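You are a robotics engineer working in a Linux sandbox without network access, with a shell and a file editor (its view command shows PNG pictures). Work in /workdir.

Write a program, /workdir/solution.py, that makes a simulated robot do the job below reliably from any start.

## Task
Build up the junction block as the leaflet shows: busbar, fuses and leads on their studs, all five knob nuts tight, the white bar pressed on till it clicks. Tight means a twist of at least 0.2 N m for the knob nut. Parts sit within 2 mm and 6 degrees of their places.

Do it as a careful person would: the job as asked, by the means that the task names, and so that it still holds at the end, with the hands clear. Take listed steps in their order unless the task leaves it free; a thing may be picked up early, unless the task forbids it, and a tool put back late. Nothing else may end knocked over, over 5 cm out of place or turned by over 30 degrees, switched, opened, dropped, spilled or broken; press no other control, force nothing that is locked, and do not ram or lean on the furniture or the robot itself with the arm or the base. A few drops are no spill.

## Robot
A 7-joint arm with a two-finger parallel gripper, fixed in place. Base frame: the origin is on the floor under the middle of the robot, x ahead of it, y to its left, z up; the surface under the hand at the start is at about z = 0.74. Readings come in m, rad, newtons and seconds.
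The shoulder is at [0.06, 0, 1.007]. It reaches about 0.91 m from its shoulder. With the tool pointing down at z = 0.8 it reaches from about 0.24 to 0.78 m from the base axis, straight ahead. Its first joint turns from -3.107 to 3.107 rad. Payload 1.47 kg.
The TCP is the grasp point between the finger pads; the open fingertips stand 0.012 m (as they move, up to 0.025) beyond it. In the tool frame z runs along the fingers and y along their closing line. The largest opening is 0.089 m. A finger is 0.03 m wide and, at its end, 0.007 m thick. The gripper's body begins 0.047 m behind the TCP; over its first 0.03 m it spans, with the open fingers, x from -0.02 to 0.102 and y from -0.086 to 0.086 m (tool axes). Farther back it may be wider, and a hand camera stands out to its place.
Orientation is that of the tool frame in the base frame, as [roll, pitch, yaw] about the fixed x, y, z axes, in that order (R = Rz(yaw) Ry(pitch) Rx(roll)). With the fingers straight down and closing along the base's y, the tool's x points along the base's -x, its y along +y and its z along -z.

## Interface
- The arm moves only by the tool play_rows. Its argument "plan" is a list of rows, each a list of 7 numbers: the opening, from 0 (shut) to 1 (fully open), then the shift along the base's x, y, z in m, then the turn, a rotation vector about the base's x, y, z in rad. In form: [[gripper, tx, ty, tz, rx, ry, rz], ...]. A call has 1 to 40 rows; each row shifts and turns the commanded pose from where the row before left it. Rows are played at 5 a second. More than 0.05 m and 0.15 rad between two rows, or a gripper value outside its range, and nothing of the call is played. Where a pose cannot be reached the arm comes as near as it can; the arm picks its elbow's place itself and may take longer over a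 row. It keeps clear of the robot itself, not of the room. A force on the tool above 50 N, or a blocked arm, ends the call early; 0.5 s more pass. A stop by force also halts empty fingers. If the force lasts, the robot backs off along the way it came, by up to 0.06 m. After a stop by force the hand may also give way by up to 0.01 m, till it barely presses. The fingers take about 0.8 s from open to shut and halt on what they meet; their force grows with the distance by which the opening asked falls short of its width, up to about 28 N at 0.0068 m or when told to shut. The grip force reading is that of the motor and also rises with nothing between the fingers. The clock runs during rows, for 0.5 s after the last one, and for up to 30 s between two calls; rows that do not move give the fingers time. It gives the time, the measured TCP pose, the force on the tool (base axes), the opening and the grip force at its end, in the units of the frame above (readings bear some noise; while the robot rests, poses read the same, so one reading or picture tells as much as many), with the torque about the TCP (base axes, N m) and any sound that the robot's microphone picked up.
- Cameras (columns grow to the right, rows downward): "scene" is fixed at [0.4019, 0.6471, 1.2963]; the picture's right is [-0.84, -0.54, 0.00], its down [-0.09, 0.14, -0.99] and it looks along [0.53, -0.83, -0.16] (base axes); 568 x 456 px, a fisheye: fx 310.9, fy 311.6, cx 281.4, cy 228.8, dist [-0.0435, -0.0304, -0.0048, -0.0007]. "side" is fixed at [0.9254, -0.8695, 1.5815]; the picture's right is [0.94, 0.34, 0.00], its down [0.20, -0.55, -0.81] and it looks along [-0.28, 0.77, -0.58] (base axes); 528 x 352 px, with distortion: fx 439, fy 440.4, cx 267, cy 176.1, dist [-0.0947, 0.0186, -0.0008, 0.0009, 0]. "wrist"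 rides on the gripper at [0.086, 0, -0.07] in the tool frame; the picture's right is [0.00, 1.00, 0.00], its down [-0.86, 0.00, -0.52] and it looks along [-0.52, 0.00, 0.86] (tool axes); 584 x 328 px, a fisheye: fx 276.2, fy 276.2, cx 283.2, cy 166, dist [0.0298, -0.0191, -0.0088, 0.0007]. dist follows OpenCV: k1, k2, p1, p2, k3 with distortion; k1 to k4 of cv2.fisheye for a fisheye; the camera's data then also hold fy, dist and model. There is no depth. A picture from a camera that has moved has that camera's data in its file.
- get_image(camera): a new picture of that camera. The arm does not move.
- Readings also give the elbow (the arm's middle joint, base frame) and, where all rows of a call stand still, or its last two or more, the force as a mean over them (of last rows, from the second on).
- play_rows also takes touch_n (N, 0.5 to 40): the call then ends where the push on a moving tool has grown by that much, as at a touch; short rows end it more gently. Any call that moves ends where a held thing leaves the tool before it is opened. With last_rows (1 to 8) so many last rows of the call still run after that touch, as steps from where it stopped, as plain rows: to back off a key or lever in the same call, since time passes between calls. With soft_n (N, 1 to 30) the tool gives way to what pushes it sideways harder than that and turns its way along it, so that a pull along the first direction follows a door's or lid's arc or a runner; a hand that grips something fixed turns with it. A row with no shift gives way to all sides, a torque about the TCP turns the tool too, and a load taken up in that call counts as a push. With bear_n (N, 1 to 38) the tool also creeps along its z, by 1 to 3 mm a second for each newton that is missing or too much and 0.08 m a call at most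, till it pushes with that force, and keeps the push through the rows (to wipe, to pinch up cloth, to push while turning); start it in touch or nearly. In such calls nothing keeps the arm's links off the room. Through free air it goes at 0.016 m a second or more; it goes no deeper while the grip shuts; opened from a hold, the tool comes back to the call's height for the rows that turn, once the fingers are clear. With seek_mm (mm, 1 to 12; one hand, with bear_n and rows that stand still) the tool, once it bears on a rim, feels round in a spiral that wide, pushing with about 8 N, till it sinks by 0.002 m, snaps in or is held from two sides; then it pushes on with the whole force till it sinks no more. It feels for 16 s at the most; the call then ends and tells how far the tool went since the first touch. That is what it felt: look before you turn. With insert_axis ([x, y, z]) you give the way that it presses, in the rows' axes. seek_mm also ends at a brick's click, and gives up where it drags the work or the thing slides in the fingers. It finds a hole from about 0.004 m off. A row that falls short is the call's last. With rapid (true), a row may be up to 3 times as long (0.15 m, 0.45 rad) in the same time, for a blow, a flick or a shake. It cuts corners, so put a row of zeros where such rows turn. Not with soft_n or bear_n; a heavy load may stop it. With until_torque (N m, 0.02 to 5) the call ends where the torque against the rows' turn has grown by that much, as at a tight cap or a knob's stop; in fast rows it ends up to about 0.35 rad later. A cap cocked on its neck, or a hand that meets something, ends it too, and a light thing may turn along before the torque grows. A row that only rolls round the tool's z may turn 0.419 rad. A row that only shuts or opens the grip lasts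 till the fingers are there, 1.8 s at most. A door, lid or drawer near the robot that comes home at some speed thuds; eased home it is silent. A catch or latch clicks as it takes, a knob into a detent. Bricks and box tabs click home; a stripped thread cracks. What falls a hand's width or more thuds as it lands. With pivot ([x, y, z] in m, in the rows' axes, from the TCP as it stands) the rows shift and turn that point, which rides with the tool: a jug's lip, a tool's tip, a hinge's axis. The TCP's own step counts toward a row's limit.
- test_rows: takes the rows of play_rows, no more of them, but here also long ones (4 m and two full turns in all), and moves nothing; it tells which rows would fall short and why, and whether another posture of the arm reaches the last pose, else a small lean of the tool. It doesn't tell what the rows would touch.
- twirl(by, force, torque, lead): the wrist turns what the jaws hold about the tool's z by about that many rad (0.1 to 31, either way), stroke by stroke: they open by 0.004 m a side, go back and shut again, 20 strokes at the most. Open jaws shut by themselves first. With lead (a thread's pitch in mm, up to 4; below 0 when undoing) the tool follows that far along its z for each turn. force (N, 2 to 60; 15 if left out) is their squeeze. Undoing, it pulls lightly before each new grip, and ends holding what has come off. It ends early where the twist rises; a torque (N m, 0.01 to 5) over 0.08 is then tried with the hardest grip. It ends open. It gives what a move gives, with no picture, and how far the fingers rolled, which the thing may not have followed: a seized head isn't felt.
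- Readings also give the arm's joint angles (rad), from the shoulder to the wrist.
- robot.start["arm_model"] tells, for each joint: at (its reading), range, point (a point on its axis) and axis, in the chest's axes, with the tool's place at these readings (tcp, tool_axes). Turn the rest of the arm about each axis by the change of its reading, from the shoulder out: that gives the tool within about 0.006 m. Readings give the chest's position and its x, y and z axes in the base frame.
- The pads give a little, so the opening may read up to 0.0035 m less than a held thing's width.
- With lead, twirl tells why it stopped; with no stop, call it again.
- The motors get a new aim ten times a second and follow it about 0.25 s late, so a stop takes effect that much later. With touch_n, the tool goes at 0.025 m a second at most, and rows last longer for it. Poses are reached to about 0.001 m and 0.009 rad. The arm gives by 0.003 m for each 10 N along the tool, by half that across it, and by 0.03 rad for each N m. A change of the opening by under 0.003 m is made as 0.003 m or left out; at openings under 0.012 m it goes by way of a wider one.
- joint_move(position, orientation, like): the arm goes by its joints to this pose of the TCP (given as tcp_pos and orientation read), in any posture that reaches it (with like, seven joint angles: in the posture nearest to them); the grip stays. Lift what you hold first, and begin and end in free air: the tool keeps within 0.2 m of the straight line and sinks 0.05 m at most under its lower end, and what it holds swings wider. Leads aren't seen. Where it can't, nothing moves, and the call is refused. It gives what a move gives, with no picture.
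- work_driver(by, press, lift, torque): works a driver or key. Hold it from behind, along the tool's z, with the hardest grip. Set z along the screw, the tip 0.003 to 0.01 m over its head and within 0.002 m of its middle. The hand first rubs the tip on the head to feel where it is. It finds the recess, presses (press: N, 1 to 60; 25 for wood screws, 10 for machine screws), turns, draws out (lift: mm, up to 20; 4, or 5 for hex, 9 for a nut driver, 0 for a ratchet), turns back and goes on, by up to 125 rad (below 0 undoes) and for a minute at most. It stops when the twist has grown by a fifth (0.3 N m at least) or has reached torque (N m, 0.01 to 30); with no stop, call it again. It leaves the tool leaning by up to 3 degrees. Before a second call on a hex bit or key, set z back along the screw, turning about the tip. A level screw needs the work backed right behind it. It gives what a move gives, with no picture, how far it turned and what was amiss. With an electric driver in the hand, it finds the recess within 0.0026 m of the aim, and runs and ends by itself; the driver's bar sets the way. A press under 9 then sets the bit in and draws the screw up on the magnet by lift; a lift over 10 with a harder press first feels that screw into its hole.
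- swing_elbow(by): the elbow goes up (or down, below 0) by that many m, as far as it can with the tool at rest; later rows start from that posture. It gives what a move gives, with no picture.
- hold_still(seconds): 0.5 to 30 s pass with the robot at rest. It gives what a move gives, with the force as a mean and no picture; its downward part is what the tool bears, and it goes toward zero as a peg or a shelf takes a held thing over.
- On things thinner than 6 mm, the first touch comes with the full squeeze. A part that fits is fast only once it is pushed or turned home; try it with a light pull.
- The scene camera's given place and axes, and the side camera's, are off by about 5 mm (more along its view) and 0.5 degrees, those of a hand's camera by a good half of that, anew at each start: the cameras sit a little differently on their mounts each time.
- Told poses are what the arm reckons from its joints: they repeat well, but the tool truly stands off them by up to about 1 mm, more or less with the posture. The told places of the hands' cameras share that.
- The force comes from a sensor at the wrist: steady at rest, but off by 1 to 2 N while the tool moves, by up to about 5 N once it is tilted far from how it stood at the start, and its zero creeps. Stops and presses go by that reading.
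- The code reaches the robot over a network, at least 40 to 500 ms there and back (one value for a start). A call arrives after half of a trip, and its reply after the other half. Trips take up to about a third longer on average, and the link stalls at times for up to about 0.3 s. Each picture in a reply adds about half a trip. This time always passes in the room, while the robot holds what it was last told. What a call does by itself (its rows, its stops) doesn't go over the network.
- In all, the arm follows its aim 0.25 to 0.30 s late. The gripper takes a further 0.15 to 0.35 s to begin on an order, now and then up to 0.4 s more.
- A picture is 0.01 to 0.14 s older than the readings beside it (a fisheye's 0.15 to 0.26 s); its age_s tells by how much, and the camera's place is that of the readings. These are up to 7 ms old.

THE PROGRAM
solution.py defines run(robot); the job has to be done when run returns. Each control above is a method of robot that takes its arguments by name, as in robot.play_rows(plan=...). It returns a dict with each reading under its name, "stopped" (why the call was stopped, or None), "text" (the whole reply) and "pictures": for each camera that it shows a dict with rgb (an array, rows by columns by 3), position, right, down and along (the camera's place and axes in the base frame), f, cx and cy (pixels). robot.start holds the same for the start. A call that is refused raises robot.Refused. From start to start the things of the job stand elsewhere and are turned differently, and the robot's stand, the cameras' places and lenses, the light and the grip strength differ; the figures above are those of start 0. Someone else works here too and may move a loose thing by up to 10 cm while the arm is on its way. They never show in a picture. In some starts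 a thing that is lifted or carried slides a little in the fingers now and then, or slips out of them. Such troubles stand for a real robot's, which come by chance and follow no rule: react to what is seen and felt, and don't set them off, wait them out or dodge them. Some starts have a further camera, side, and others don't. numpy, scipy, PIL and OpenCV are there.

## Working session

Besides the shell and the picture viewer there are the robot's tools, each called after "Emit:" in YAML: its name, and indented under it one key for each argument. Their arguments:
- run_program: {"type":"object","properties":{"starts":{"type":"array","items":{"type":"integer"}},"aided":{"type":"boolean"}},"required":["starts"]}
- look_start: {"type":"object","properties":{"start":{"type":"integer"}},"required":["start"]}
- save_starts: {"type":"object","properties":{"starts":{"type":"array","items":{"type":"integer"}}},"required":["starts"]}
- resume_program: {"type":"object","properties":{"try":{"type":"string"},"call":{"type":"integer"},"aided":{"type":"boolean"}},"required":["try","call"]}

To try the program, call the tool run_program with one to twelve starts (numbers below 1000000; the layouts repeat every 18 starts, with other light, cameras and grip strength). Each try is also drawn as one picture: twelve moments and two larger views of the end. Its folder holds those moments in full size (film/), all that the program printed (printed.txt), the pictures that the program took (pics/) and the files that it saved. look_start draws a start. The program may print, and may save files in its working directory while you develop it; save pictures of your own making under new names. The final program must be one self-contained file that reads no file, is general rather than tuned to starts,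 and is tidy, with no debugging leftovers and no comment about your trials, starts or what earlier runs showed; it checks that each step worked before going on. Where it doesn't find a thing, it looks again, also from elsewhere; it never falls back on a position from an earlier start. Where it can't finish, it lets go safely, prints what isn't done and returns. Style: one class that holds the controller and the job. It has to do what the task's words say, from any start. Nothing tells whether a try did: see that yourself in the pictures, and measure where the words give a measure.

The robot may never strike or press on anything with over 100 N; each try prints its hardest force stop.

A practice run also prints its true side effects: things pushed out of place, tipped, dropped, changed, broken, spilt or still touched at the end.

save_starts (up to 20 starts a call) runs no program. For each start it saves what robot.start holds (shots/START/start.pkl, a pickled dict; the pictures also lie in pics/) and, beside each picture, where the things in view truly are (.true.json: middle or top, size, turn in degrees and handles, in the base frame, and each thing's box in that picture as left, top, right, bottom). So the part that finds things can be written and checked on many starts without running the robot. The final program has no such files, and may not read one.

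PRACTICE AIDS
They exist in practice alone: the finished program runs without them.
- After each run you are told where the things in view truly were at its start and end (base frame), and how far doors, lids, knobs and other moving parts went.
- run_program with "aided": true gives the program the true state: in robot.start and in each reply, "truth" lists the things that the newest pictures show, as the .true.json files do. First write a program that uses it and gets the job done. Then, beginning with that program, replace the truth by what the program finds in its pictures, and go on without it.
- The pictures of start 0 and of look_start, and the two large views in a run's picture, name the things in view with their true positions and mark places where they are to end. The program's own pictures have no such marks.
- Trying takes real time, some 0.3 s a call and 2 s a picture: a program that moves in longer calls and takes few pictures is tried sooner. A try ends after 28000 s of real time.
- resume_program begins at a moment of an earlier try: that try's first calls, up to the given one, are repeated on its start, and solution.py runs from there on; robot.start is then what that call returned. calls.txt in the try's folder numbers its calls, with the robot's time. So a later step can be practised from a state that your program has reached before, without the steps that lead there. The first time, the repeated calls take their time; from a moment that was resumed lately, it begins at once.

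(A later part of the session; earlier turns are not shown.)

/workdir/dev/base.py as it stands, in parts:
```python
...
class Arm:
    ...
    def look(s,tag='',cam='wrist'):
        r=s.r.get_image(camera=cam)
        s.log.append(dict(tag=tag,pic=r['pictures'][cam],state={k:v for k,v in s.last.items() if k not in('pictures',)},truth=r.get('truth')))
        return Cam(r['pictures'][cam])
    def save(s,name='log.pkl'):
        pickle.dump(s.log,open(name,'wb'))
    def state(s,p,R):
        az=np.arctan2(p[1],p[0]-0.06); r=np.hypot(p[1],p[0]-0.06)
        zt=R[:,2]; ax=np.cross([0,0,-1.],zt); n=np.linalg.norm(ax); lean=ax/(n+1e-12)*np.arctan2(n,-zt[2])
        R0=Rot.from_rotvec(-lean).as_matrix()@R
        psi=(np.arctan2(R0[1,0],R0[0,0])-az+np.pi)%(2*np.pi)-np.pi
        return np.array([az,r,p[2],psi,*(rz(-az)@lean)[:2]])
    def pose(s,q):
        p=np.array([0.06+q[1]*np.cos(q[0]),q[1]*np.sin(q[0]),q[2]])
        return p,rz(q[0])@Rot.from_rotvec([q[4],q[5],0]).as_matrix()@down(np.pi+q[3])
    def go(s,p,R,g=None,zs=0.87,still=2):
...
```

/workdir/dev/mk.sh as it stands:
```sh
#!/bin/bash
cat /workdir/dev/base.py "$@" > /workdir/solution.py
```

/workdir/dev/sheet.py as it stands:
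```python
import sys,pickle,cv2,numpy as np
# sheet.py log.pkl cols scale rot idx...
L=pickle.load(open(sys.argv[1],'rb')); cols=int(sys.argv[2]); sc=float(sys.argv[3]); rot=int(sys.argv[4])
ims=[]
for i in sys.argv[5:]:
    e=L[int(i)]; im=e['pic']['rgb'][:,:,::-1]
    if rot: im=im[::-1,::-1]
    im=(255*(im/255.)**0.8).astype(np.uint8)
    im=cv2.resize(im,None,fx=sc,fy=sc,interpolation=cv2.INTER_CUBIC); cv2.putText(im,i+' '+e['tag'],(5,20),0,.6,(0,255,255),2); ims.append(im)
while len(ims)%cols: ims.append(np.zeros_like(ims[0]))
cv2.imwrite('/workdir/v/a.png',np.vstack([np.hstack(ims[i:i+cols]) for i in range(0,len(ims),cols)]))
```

View /workdir/v/a.png

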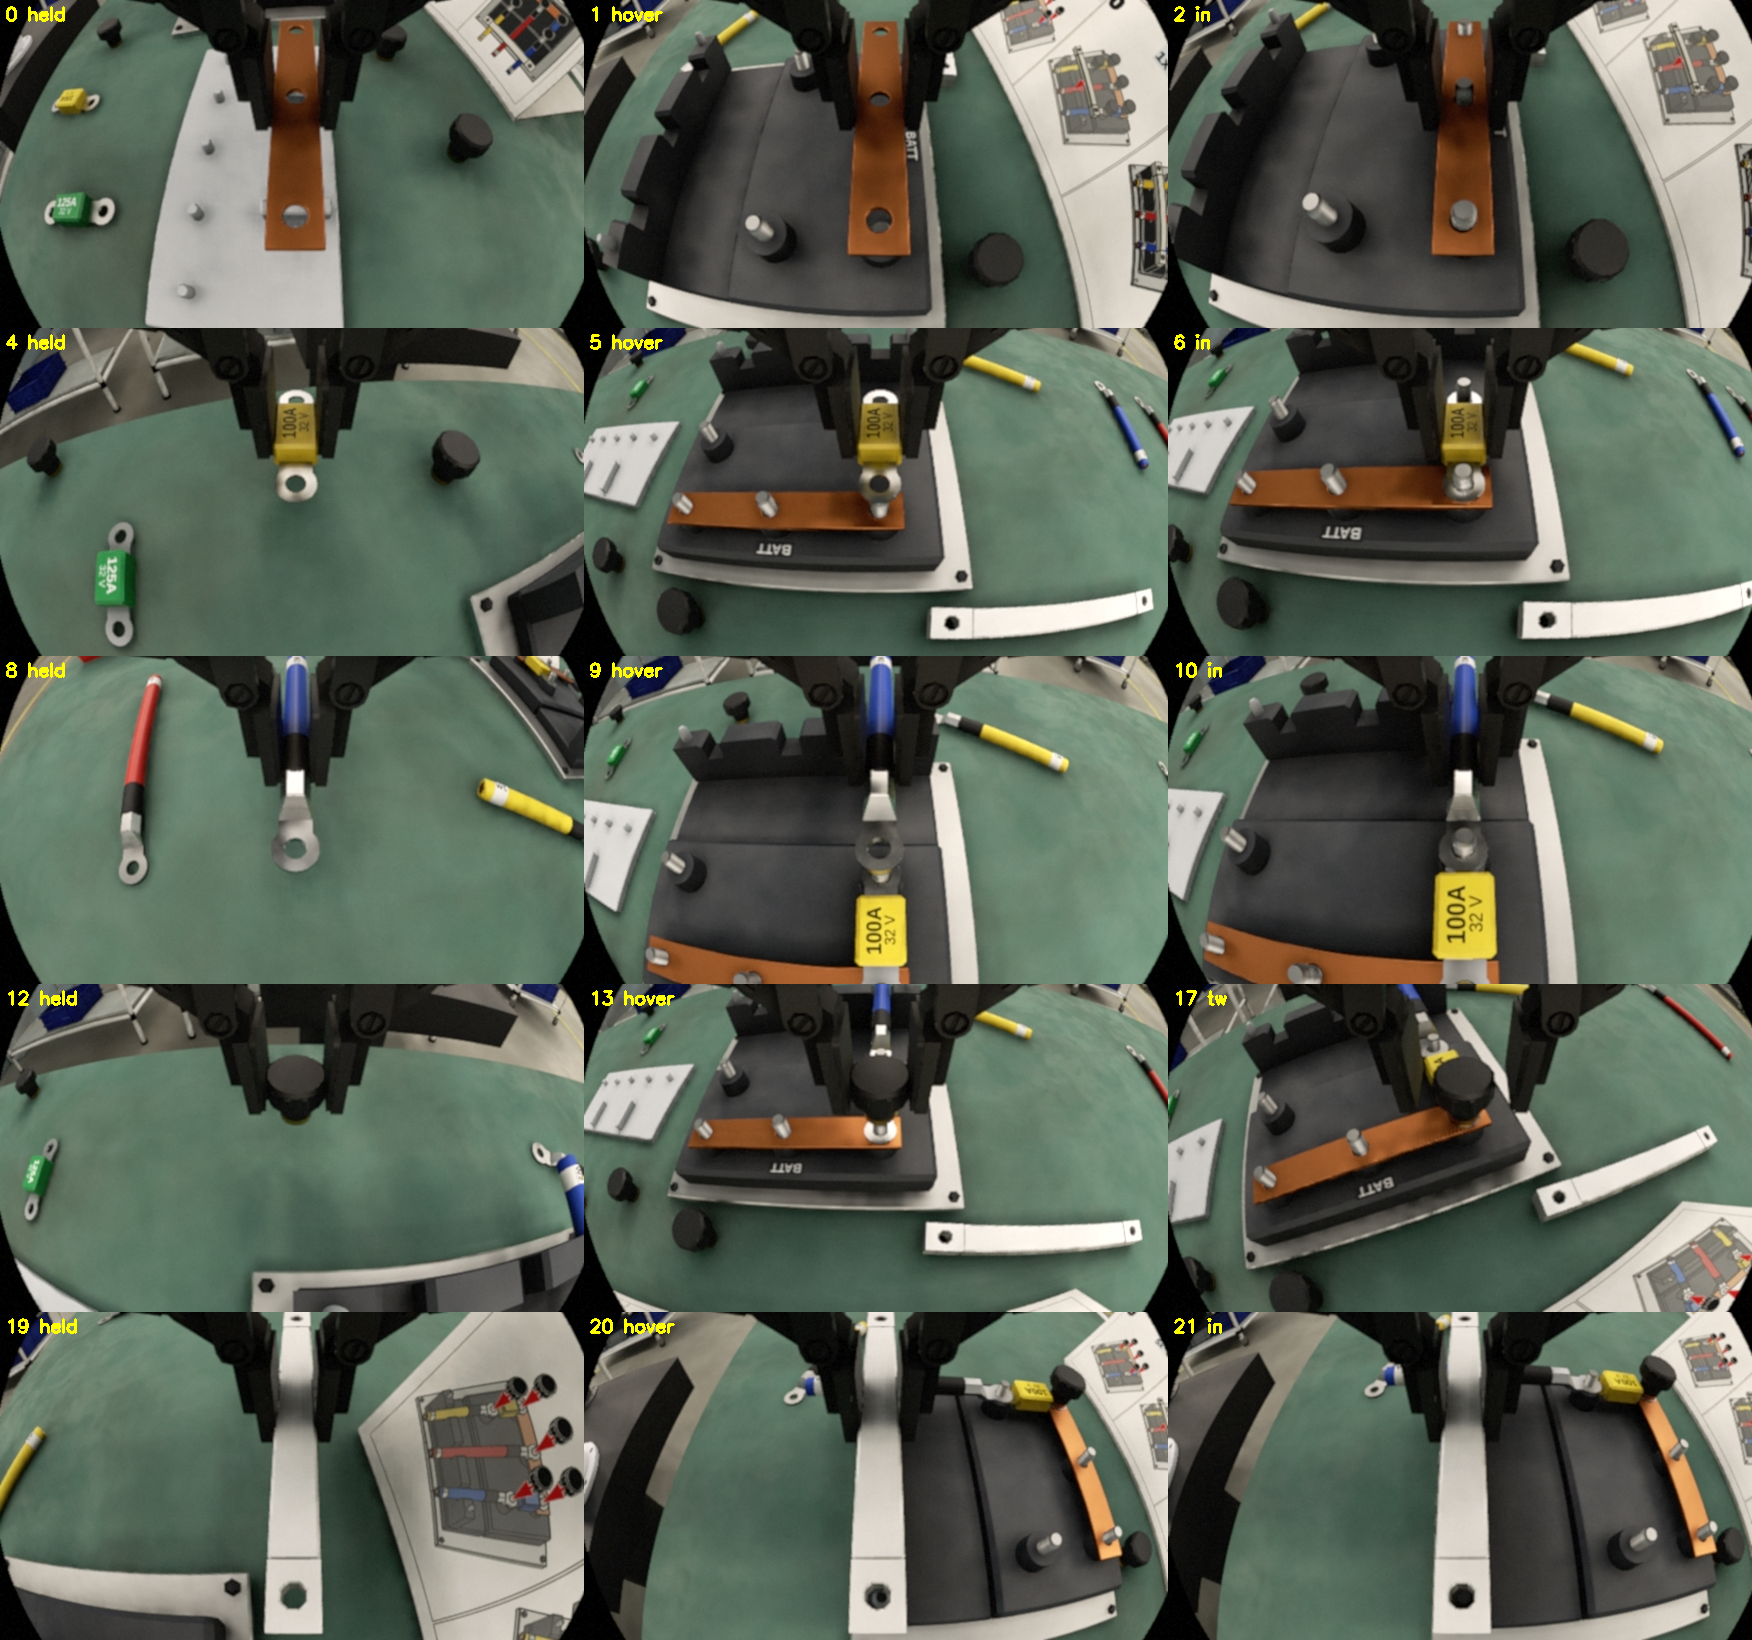

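```bash
cd /workdir
python3 -c "
import pickle,cv2,numpy as np
for s in range(18):
    d=pickle.load(open(f'shots/{s}/start.pkl','rb'));P=d['pictures']
    print(s,P['scene']['position'],P['side']['position'],d['joint angles'])
ims=[cv2.imread(f'shots/{s}/pics/000_scene.png')[::2,::2] for s in range(1,7)]
f=cv2.imread('runs/005_start6/film.png');print(f.shape)
cv2.imwrite('v/a.png',np.vstack([np.hstack(ims),cv2.resize(f,(1704,int(f.shape[0]*1704/f.shape[1])))[:330]]))
"
```

```text
0 [0.4019 0.6471 1.2963] [ 0.9254 -0.8695  1.5815] [0.717, -0.206, 0.042, 1.902, 0.009, 1.442, -2.384]
1 [0.4019 0.4983 1.2943] [0.6067 0.3704 1.6376] [-1.351, 0.0, 0.0, 1.689, 0.0, 1.454, 1.789]
2 [0.0527 0.6495 1.4546] [0.6977 0.6255 1.5726] [1.19, -0.653, -0.625, 2.154, -0.363, 1.543, -2.461]
3 [ 0.0518 -0.6491  1.2939] [0.5505 0.4372 1.4266] [-1.374, -0.272, 0.0, 1.958, 0.0, 1.454, 1.766]
4 [0.4017 0.6486 1.454 ] [0.8359 0.283  1.616 ] [-1.037, 0.077, -0.019, 1.665, 0.002, 1.4, 2.087]
5 [0.2226 0.5001 1.2945] [0.164  0.8665 1.44  ] [-0.644, -0.133, 0.084, 2.073, 0.012, 1.201, 2.578]
6 [0.4    0.498  1.4539] [0.0264 0.3991 1.6922] [-0.595, -0.374, -0.07, 2.007, -0.024, 1.506, 2.482]
7 [ 0.3986 -0.6474  1.2948] [0.5917 0.8155 1.7595] [-1.155, -0.428, -0.024, 2.084, -0.007, 1.484, 1.963]
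8 [ 0.2223 -0.4996  1.2953] [-0.474  -0.3745  1.818 ] [-0.672, -0.239, 0.148, 2.04, 0.035, 1.339, 2.604]
9 [0.3989 0.4966 1.2964] [-0.0465 -0.4248  1.6508] [-0.78, -0.26, 0.386, 2.161, 0.103, 1.223, 2.698]
10 [ 0.2187 -0.5009  1.4537] [0.4627 0.5169 1.5342] [-1.407, -0.272, -0.007, 2.011, -0.003, 1.403, 1.728]
11 [ 0.0512 -0.5005  1.4535] [0.7128 0.3723 1.7064] [-1.51, -0.382, 0.002, 2.068, 0.0, 1.457, 1.634]
12 [ 0.2214 -0.4998  1.4536] [-0.3504 -0.4274  1.5188] [-0.689, -0.286, 0.443, 2.152, 0.127, 1.251, 2.84]
13 [ 0.2226 -0.4978  1.2957] [0.7589 0.4327 1.5403] [-0.744, -0.281, 0.408, 2.011, 0.112, 1.389, 2.77]
14 [0.0534 0.5005 1.2961] [ 0.2008 -0.5097  1.512 ] [0.749, 0.019, 0.056, 1.843, -0.002, 1.279, -2.337]
15 [0.2223 0.6479 1.2961] [0.7458 0.3174 1.6223] [-0.716, -0.229, 0.112, 1.943, 0.026, 1.422, 2.531]
16 [ 0.4018 -0.6484  1.4542] [ 0.5419 -0.6232  1.6624] [1.15, -0.105, 0.035, 1.962, 0.003, 1.285, -1.957]
17 [ 0.0493 -0.6473  1.4546] [0.5316 0.6373 1.4554] [1.337, -0.77, -1.103, 2.115, -0.675, 1.47, -2.683]
(1000, 1280, 3)
```

View /workdir/v/a.png

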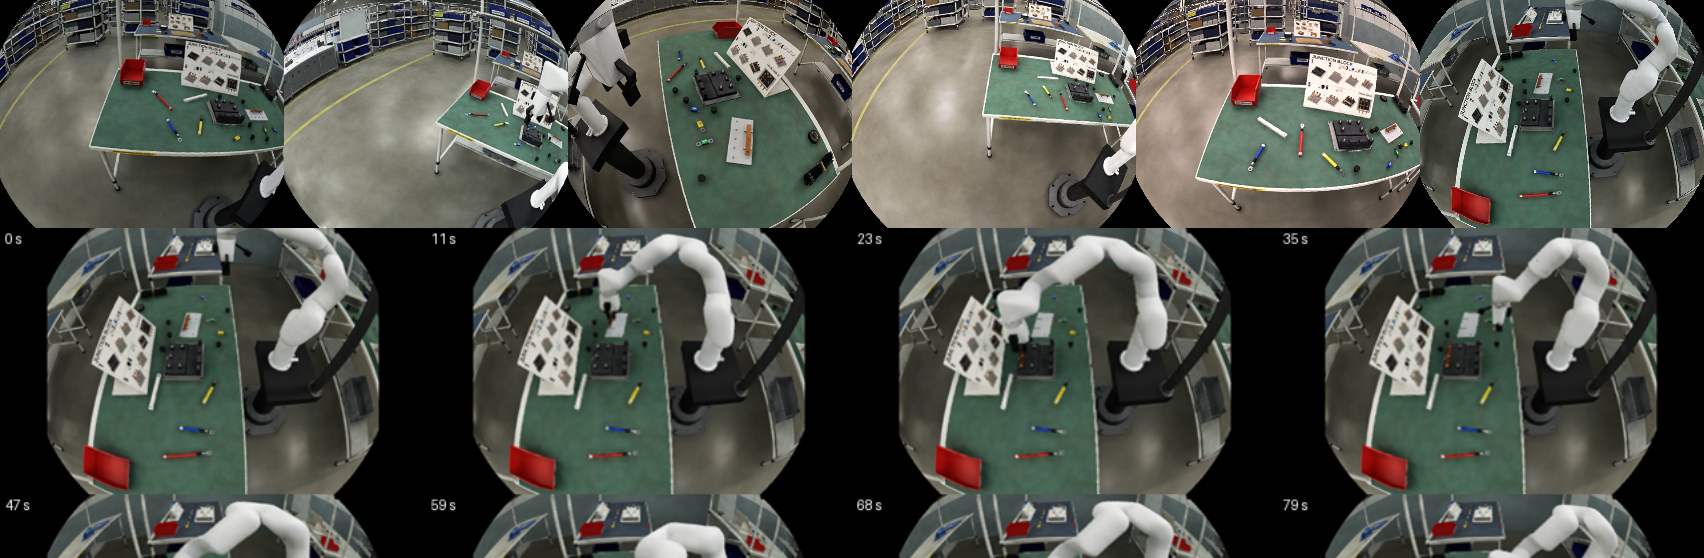

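```bash
cd /workdir; cat > dev/e3.py <<'EOF'
def run(robot):
    A=Arm(robot); pi=np.pi
    az0=A.state(A.p,A.R)[0]
    ring=[(-72,54),(-48,36),(-24,54),(0,36),(24,54),(48,36),(72,54)]
    for az,t in ring if az0<0 else ring[::-1]:
        p,R=A.pose([np.radians(az),0.42,1.07,0,0,-np.radians(t)])
        r=A.go(p,R,zs=0.9); A.look('survey')
    print(r['t'],r['joint angles'])
    A.save()
EOF
dev/mk.sh dev/e3.py
```

```text
(no output)
```

Emit:
run_program:
  starts: [18,23]
  aided: true

```text
start 18: the program ran to its end; ended at 22 s after 14 calls; force stops 0; side effects: none; picture: runs/006_start18/film.png
truly, at the start (base frame, m): copper busbar middle [0.788, 0.08, 0.759], turned -38.0 degrees; yellow strip fuse middle [0.711, -0.124, 0.747], turned -3.0 degrees; blue strip fuse middle [0.608, -0.059, 0.747], turned -90.0 degrees; red battery lead middle [0.604, 0.411, 0.746], turned -133.0 degrees; yellow battery lead middle [0.508, 0.087, 0.746], turned 47.0 degrees; blue battery lead middle [0.372, 0.29, 0.746], turned 33.0 degrees; knob nut middle [0.539, 0.136, 0.754], turned 129.0 degrees; knob nut middle [0.808, -0.17, 0.754], turned 135.0 degrees; knob nut middle [0.802, 0.202, 0.754], turned 24.0 degrees; knob nut middle [0.643, 0.01, 0.754], turned -21.0 degrees; knob nut middle [0.669, 0.129, 0.754], turned 2.0 degrees; white clamp bar middle [0.464, 0.457, 0.747], turned -61.0 degrees; leaflet middle [0.796, 0.451, 0.873], turned -50.0 degrees
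truly, at the end (base frame, m): copper busbar middle [0.788, 0.08, 0.759], turned -38.0 degrees; yellow strip fuse middle [0.711, -0.124, 0.747], turned -3.0 degrees; blue strip fuse middle [0.608, -0.059, 0.747], turned -90.0 degrees; red battery lead middle [0.604, 0.411, 0.746], turned -133.0 degrees; yellow battery lead middle [0.508, 0.087, 0.746], turned 47.0 degrees; blue battery lead middle [0.372, 0.29, 0.746], turned 33.0 degrees; knob nut middle [0.539, 0.136, 0.754], turned 129.0 degrees; knob nut middle [0.808, -0.17, 0.754], turned 135.0 degrees; knob nut middle [0.802, 0.202, 0.754], turned 24.0 degrees; knob nut middle [0.643, 0.01, 0.754], turned -21.0 degrees; knob nut middle [0.669, 0.129, 0.754], turned 2.0 degrees; white clamp bar middle [0.464, 0.457, 0.747], turned -61.0 degrees
21.6 [-1.403, -0.747, 0.241, 2.817, 0.553, 0.131, -0.401]

start 23: the program ran to its end; ended at 22 s after 14 calls; force stops 0; side effects: none; picture: runs/006_start23/film.png
truly, at the start (base frame, m): copper busbar middle [0.723, -0.162, 0.759], turned -71.0 degrees; yellow strip fuse middle [0.591, -0.25, 0.747], turned 176.0 degrees; blue strip fuse middle [0.487, -0.041, 0.747], turned -145.0 degrees; red battery lead middle [0.664, 0.405, 0.746], turned -97.0 degrees; yellow battery lead middle [0.525, 0.272, 0.746], turned 127.0 degrees; blue battery lead middle [0.559, 0.594, 0.746], turned 71.0 degrees; knob nut middle [0.712, 0.002, 0.754], turned 75.0 degrees; knob nut middle [0.587, -0.182, 0.753], turned 110.0 degrees; knob nut middle [0.717, -0.03, 0.754], turned 173.0 degrees; knob nut middle [0.489, 0.175, 0.754], turned -5.0 degrees; knob nut middle [0.595, -0.321, 0.754], turned 12.0 degrees; white clamp bar middle [0.728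, 0.545, 0.747], turned 52.0 degrees
truly, at the end (base frame, m): copper busbar middle [0.723, -0.162, 0.759], turned -71.0 degrees; yellow strip fuse middle [0.591, -0.25, 0.747], turned 176.0 degrees; blue strip fuse middle [0.487, -0.041, 0.747], turned -145.0 degrees; red battery lead middle [0.664, 0.405, 0.746], turned -97.0 degrees; yellow battery lead middle [0.525, 0.272, 0.746], turned 127.0 degrees; blue battery lead middle [0.559, 0.594, 0.746], turned 71.0 degrees; knob nut middle [0.712, 0.002, 0.754], turned 75.0 degrees; knob nut middle [0.587, -0.182, 0.753], turned 110.0 degrees; knob nut middle [0.717, -0.03, 0.754], turned 173.0 degrees; knob nut middle [0.489, 0.175, 0.754], turned -5.0 degrees; knob nut middle [0.595, -0.321, 0.754], turned 12.0 degrees; white clamp bar middle [0.728, 0.545, 0.747], turned 52.0 degrees
21.6 [-1.396, -0.747, 0.232, 2.817, 0.543, 0.129, -0.394]
```

```bash
cd /workdir; ls runs; python3 dev/sheet.py runs/*_start23/log.pkl 4 0.73 0 0 1 2 3 4 5 6
```

```text
002_start5
003_start6
004_start6
005_start6
006_start18
006_start23
```

View /workdir/v/a.png

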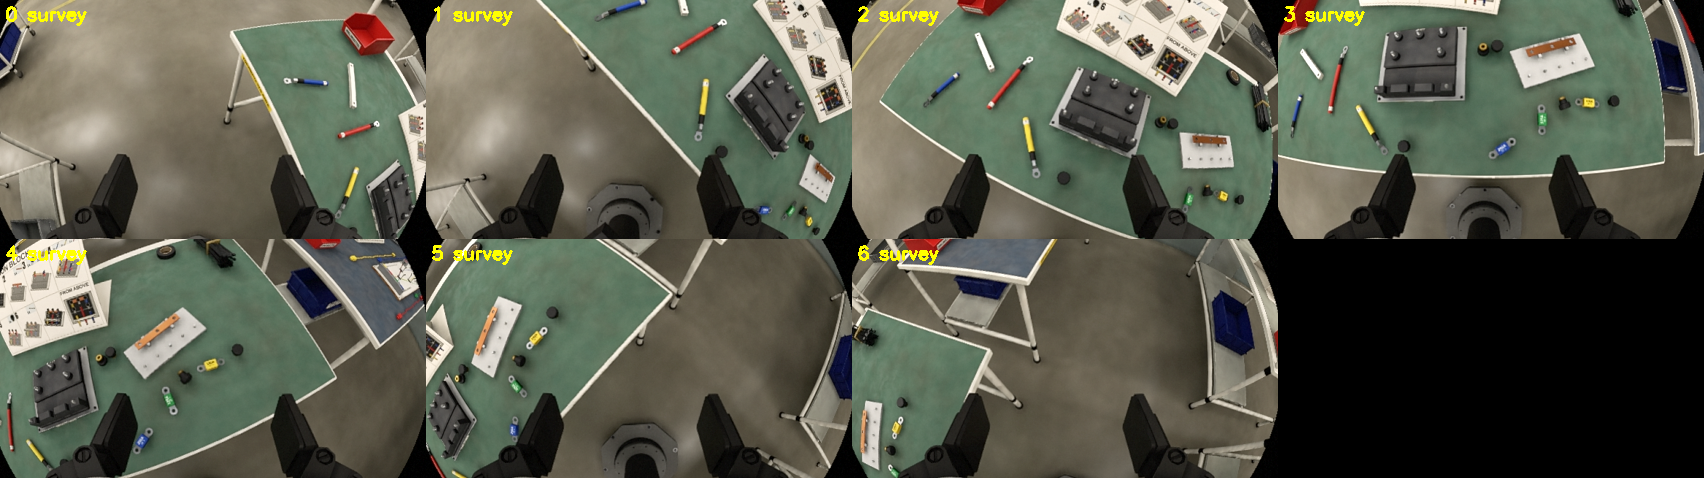

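```bash
cd /workdir && ls -la . dev runs && cat dev/base.py && cat dev/e3.py
```

```text
.:
total 44
drwxr-xr-x  8 agent agent 4096 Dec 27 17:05 .
drwxr-xr-x 22 root  root  4096 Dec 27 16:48 ..
drwxr-xr-x  2 agent agent 4096 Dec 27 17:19 dev
drwxr-xr-x  2 agent agent 4096 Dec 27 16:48 pics
drwxr-xr-x  8 agent agent 4096 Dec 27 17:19 runs
drwxr-xr-x 20 agent agent 4096 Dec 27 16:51 shots
-rw-r--r--  1 agent agent 5826 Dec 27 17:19 solution.py
drwxr-xr-x  3 agent agent 4096 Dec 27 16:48 start0
drwxr-xr-x  2 agent agent 4096 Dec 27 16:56 v

dev:
total 60
drwxr-xr-x 2 agent agent 4096 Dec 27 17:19 .
drwxr-xr-x 8 agent agent 4096 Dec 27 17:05 ..
-rw-r--r-- 1 agent agent 5479 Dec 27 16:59 base.py
-rw-r--r-- 1 agent agent 1603 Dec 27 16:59 e1.py
-rw-r--r-- 1 agent agent 2390 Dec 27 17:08 e2.py
-rw-r--r-- 1 agent agent  347 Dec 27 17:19 e3.py
-rw-r--r-- 1 agent agent 7588 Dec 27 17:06 fit.py
-rwxr-xr-x 1 agent agent   65 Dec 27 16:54 mk.sh
-rw-r--r-- 1 agent agent  631 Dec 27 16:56 sheet.py
-rw-r--r-- 1 agent agent  727 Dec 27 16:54 t1.py
-rw-r--r-- 1 agent agent 1875 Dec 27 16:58 t2.py
-rw-r--r-- 1 agent agent 2722 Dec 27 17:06 t3.py
-rw-r--r-- 1 agent agent 2096 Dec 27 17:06 t4.py

runs:
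total 32
drwxr-xr-x 8 agent agent 4096 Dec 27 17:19 .
drwxr-xr-x 8 agent agent 4096 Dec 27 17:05 ..
drwxr-xr-x 3 agent agent 4096 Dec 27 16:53 002_start5
drwxr-xr-x 4 agent agent 4096 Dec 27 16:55 003_start6
drwxr-xr-x 4 agent agent 4096 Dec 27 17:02 004_start6
drwxr-xr-x 4 agent agent 4096 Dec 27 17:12 005_start6
drwxr-xr-x 4 agent agent 4096 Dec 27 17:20 006_start18
drwxr-xr-x 4 agent agent 4096 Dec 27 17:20 006_start23
import pickle, time
import numpy as np, cv2
from scipy.spatial.transform import Rotation as Rot

def rz(a):
    c,s=np.cos(a),np.sin(a); return np.array([[c,-s,0],[s,c,0],[0,0,1.]])
def down(heading, tilt=0.0):
    """tool down; camera looks toward heading; tilt>0 points fingers toward heading"""
    return rz(heading)@Rot.from_rotvec([0,-tilt,0]).as_matrix()@np.diag([-1.,1,-1])
class Cam:
    def __init__(s,p):
        s.p=p; s.rgb=p.get('rgb'); s.pos=np.array(p['position'],float)
        s.R=np.array([p['right'],p['down'],p['along']],float)
        s.fx=p['f']; s.fy=p.get('fy',p['f']); s.cx=p['cx']; s.cy=p['cy']; s.k=np.array(p.get('dist',[0]*5),float); s.model=p.get('model')
    def proj(s,P):
        P=np.asarray(P,float); q=(P-s.pos)@s.R.T
        if s.model=='fisheye':
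            r=np.hypot(q[...,0],q[...,1])+1e-12; t=np.arctan2(r,q[...,2]); t2=t*t
            d=t*(1+t2*(s.k[0]+t2*(s.k[1]+t2*(s.k[2]+t2*s.k[3]))))/r
            return np.stack([s.fx*q[...,0]*d+s.cx,s.fy*q[...,1]*d+s.cy],-1)
        x=q[...,0]/q[...,2];y=q[...,1]/q[...,2];r2=x*x+y*y;k=s.k
        d=1+r2*(k[0]+r2*(k[1]+r2*k[4]))
        return np.stack([s.fx*(x*d+2*k[2]*x*y+k[3]*(r2+2*x*x))+s.cx,s.fy*(y*d+k[2]*(r2+2*y*y)+2*k[3]*x*y)+s.cy],-1)
    def ray(s,uv):
        uv=np.asarray(uv,float); x=(uv[...,0]-s.cx)/s.fx; y=(uv[...,1]-s.cy)/s.fy
        if s.model=='fisheye':
            d=np.hypot(x,y)+1e-12; t=d.copy()
            for _ in range(12):
                t2=t*t; t=d/(1+t2*(s.k[0]+t2*(s.k[1]+t2*(s.k[2]+t2*s.k[3]))))
            q=np.stack([np.sin(t)*x/d,np.sin(t)*y/d,np.cos(t)],-1)
        else:
            u,v=x.copy(),y.copy();k=s.k
            for _ in range(12):
                r2=u*u+v*v;d=1+r2*(k[0]+r2*(k[1]+r2*k[4]))
                u,v=(x-2*k[2]*u*v-k[3]*(r2+2*u*u))/d,(y-k[2]*(r2+2*v*v)-2*k[3]*u*v)/d
            q=np.stack([u,v,np.ones_like(u)],-1); q/=np.linalg.norm(q,axis=-1,keepdims=True)
        return q@s.R
    def hit(s,uv,z):
        d=s.ray(uv); return s.pos+d*((z-s.pos[2])/d[...,2:3])
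    def plane(s,o,ex,ey,w,h,res):
        u,v=np.meshgrid((np.arange(w)-(w-1)/2)*res,(np.arange(h)-(h-1)/2)*res)
        P=np.asarray(o)+u[...,None]*np.asarray(ex)+v[...,None]*np.asarray(ey)
        m=s.proj(P).astype(np.float32)
        return cv2.remap(s.rgb,m[...,0],m[...,1],cv2.INTER_CUBIC)
class Arm:
    def __init__(s,robot):
        s.r=robot; s.last=robot.start; s.sync(); s.g=1.0; s.log=[]
    def sync(s):
        s.p=np.array(s.last['tcp_pos']); s.R=Rot.from_euler('xyz',s.last['orientation']).as_matrix()
    def call(s,name,**k):
        r=getattr(s.r,name)(**k)
        if 'tcp_pos' in r: s.last=r
        return r
    def move(s,p=None,R=None,g=None,v=0.04,w=0.14,still=0,**k):
        p=s.p if p is None else np.array(p,float); R=s.R if R is None else R
        if g is not None: s.g=g
        d=p-s.p; rv=Rot.from_matrix(R@s.R.T).as_rotvec()
        n=max(1,int(np.ceil(max(np.linalg.norm(d)/v,np.linalg.norm(rv)/w))))
        rows=[[s.g,*(d/n),*(rv/n)] for _ in range(n)]+[[s.g,0,0,0,0,0,0]]*still
        rows=[[float(x) for x in r] for r in rows]
        for i in range(0,len(rows),40):
            r=s.call('play_rows',plan=rows[i:i+40],**k)
            if r['stopped']: print('stopped',r['stopped']); s.sync(); return r
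        s.p,s.R=p,R
        return r
    def look(s,tag='',cam='wrist'):
        r=s.r.get_image(camera=cam)
        s.log.append(dict(tag=tag,pic=r['pictures'][cam],state={k:v for k,v in s.last.items() if k not in('pictures',)},truth=r.get('truth')))
        return Cam(r['pictures'][cam])
    def save(s,name='log.pkl'):
        pickle.dump(s.log,open(name,'wb'))
    def state(s,p,R):
        az=np.arctan2(p[1],p[0]-0.06); r=np.hypot(p[1],p[0]-0.06)
        zt=R[:,2]; ax=np.cross([0,0,-1.],zt); n=np.linalg.norm(ax); lean=ax/(n+1e-12)*np.arctan2(n,-zt[2])
        R0=Rot.from_rotvec(-lean).as_matrix()@R
        psi=(np.arctan2(R0[1,0],R0[0,0])-az+np.pi)%(2*np.pi)-np.pi
        return np.array([az,r,p[2],psi,*(rz(-az)@lean)[:2]])
    def pose(s,q):
        p=np.array([0.06+q[1]*np.cos(q[0]),q[1]*np.sin(q[0]),q[2]])
        return p,rz(q[0])@Rot.from_rotvec([q[4],q[5],0]).as_matrix()@down(np.pi+q[3])
    def go(s,p,R,g=None,zs=0.87,still=2):
        if g is not None: s.g=g
        a=s.state(s.p,s.R); b=s.state(np.array(p,float),R)
        if s.last['joint angles'][6]*a[3]>1: a[3]-=np.sign(a[3])*2*np.pi
        a1=a.copy();b1=b.copy();a1[2]=max(a[2],zs);b1[2]=max(b[2],zs)
        rows=[];pp,RR=s.p,s.R
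        for u,v in [(a,a1),(a1,b1),(b1,b)]:
            d=v-u; n=int(np.ceil(max(np.linalg.norm([d[0]*max(u[1],v[1]),d[1],d[2]])/0.04,(abs(d[0]+d[3])+np.hypot(d[4],d[5])+abs(d[0])*0.5)/0.14)-1e-6))
            for i in range(1,n+1):
                p2,R2=s.pose(u+d*i/n); rows.append([s.g,*(p2-pp),*Rot.from_matrix(R2@RR.T).as_rotvec()]); pp,RR=p2,R2
        rows+=[[s.g,0,0,0,0,0,0]]*still
        rows=[[float(x) for x in r] for r in rows]
        for i in range(0,len(rows),40):
            r=s.call('play_rows',plan=rows[i:i+40])
            if r['stopped']: print('stopped',r['stopped']); s.sync(); return r
        s.p,s.R=pp,RR
        if np.linalg.norm(pp-r['tcp_pos'])>0.004: print('SHORT',r['text']); s.sync()
        return r
    def view(s,target,dist,heading,tilt,tag,**k):
        R=down(heading,tilt)
        p=np.array(target)-R@np.array([-0.52,0,0.855])*dist-R@np.array([0.086,0,-0.07])
        r=s.go(p,R,**k); print(tag,p.round(3),r['t'],r['joint angles'])
        return s.look(tag)
def run(robot):
    A=Arm(robot); pi=np.pi
    az0=A.state(A.p,A.R)[0]
    ring=[(-72,54),(-48,36),(-24,54),(0,36),(24,54),(48,36),(72,54)]
    for az,t in ring if az0<0 else ring[::-1]:
        p,R=A.pose([np.radians(az),0.42,1.07,0,0,-np.radians(t)])
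        r=A.go(p,R,zs=0.9); A.look('survey')
    print(r['t'],r['joint angles'])
    A.save()
```

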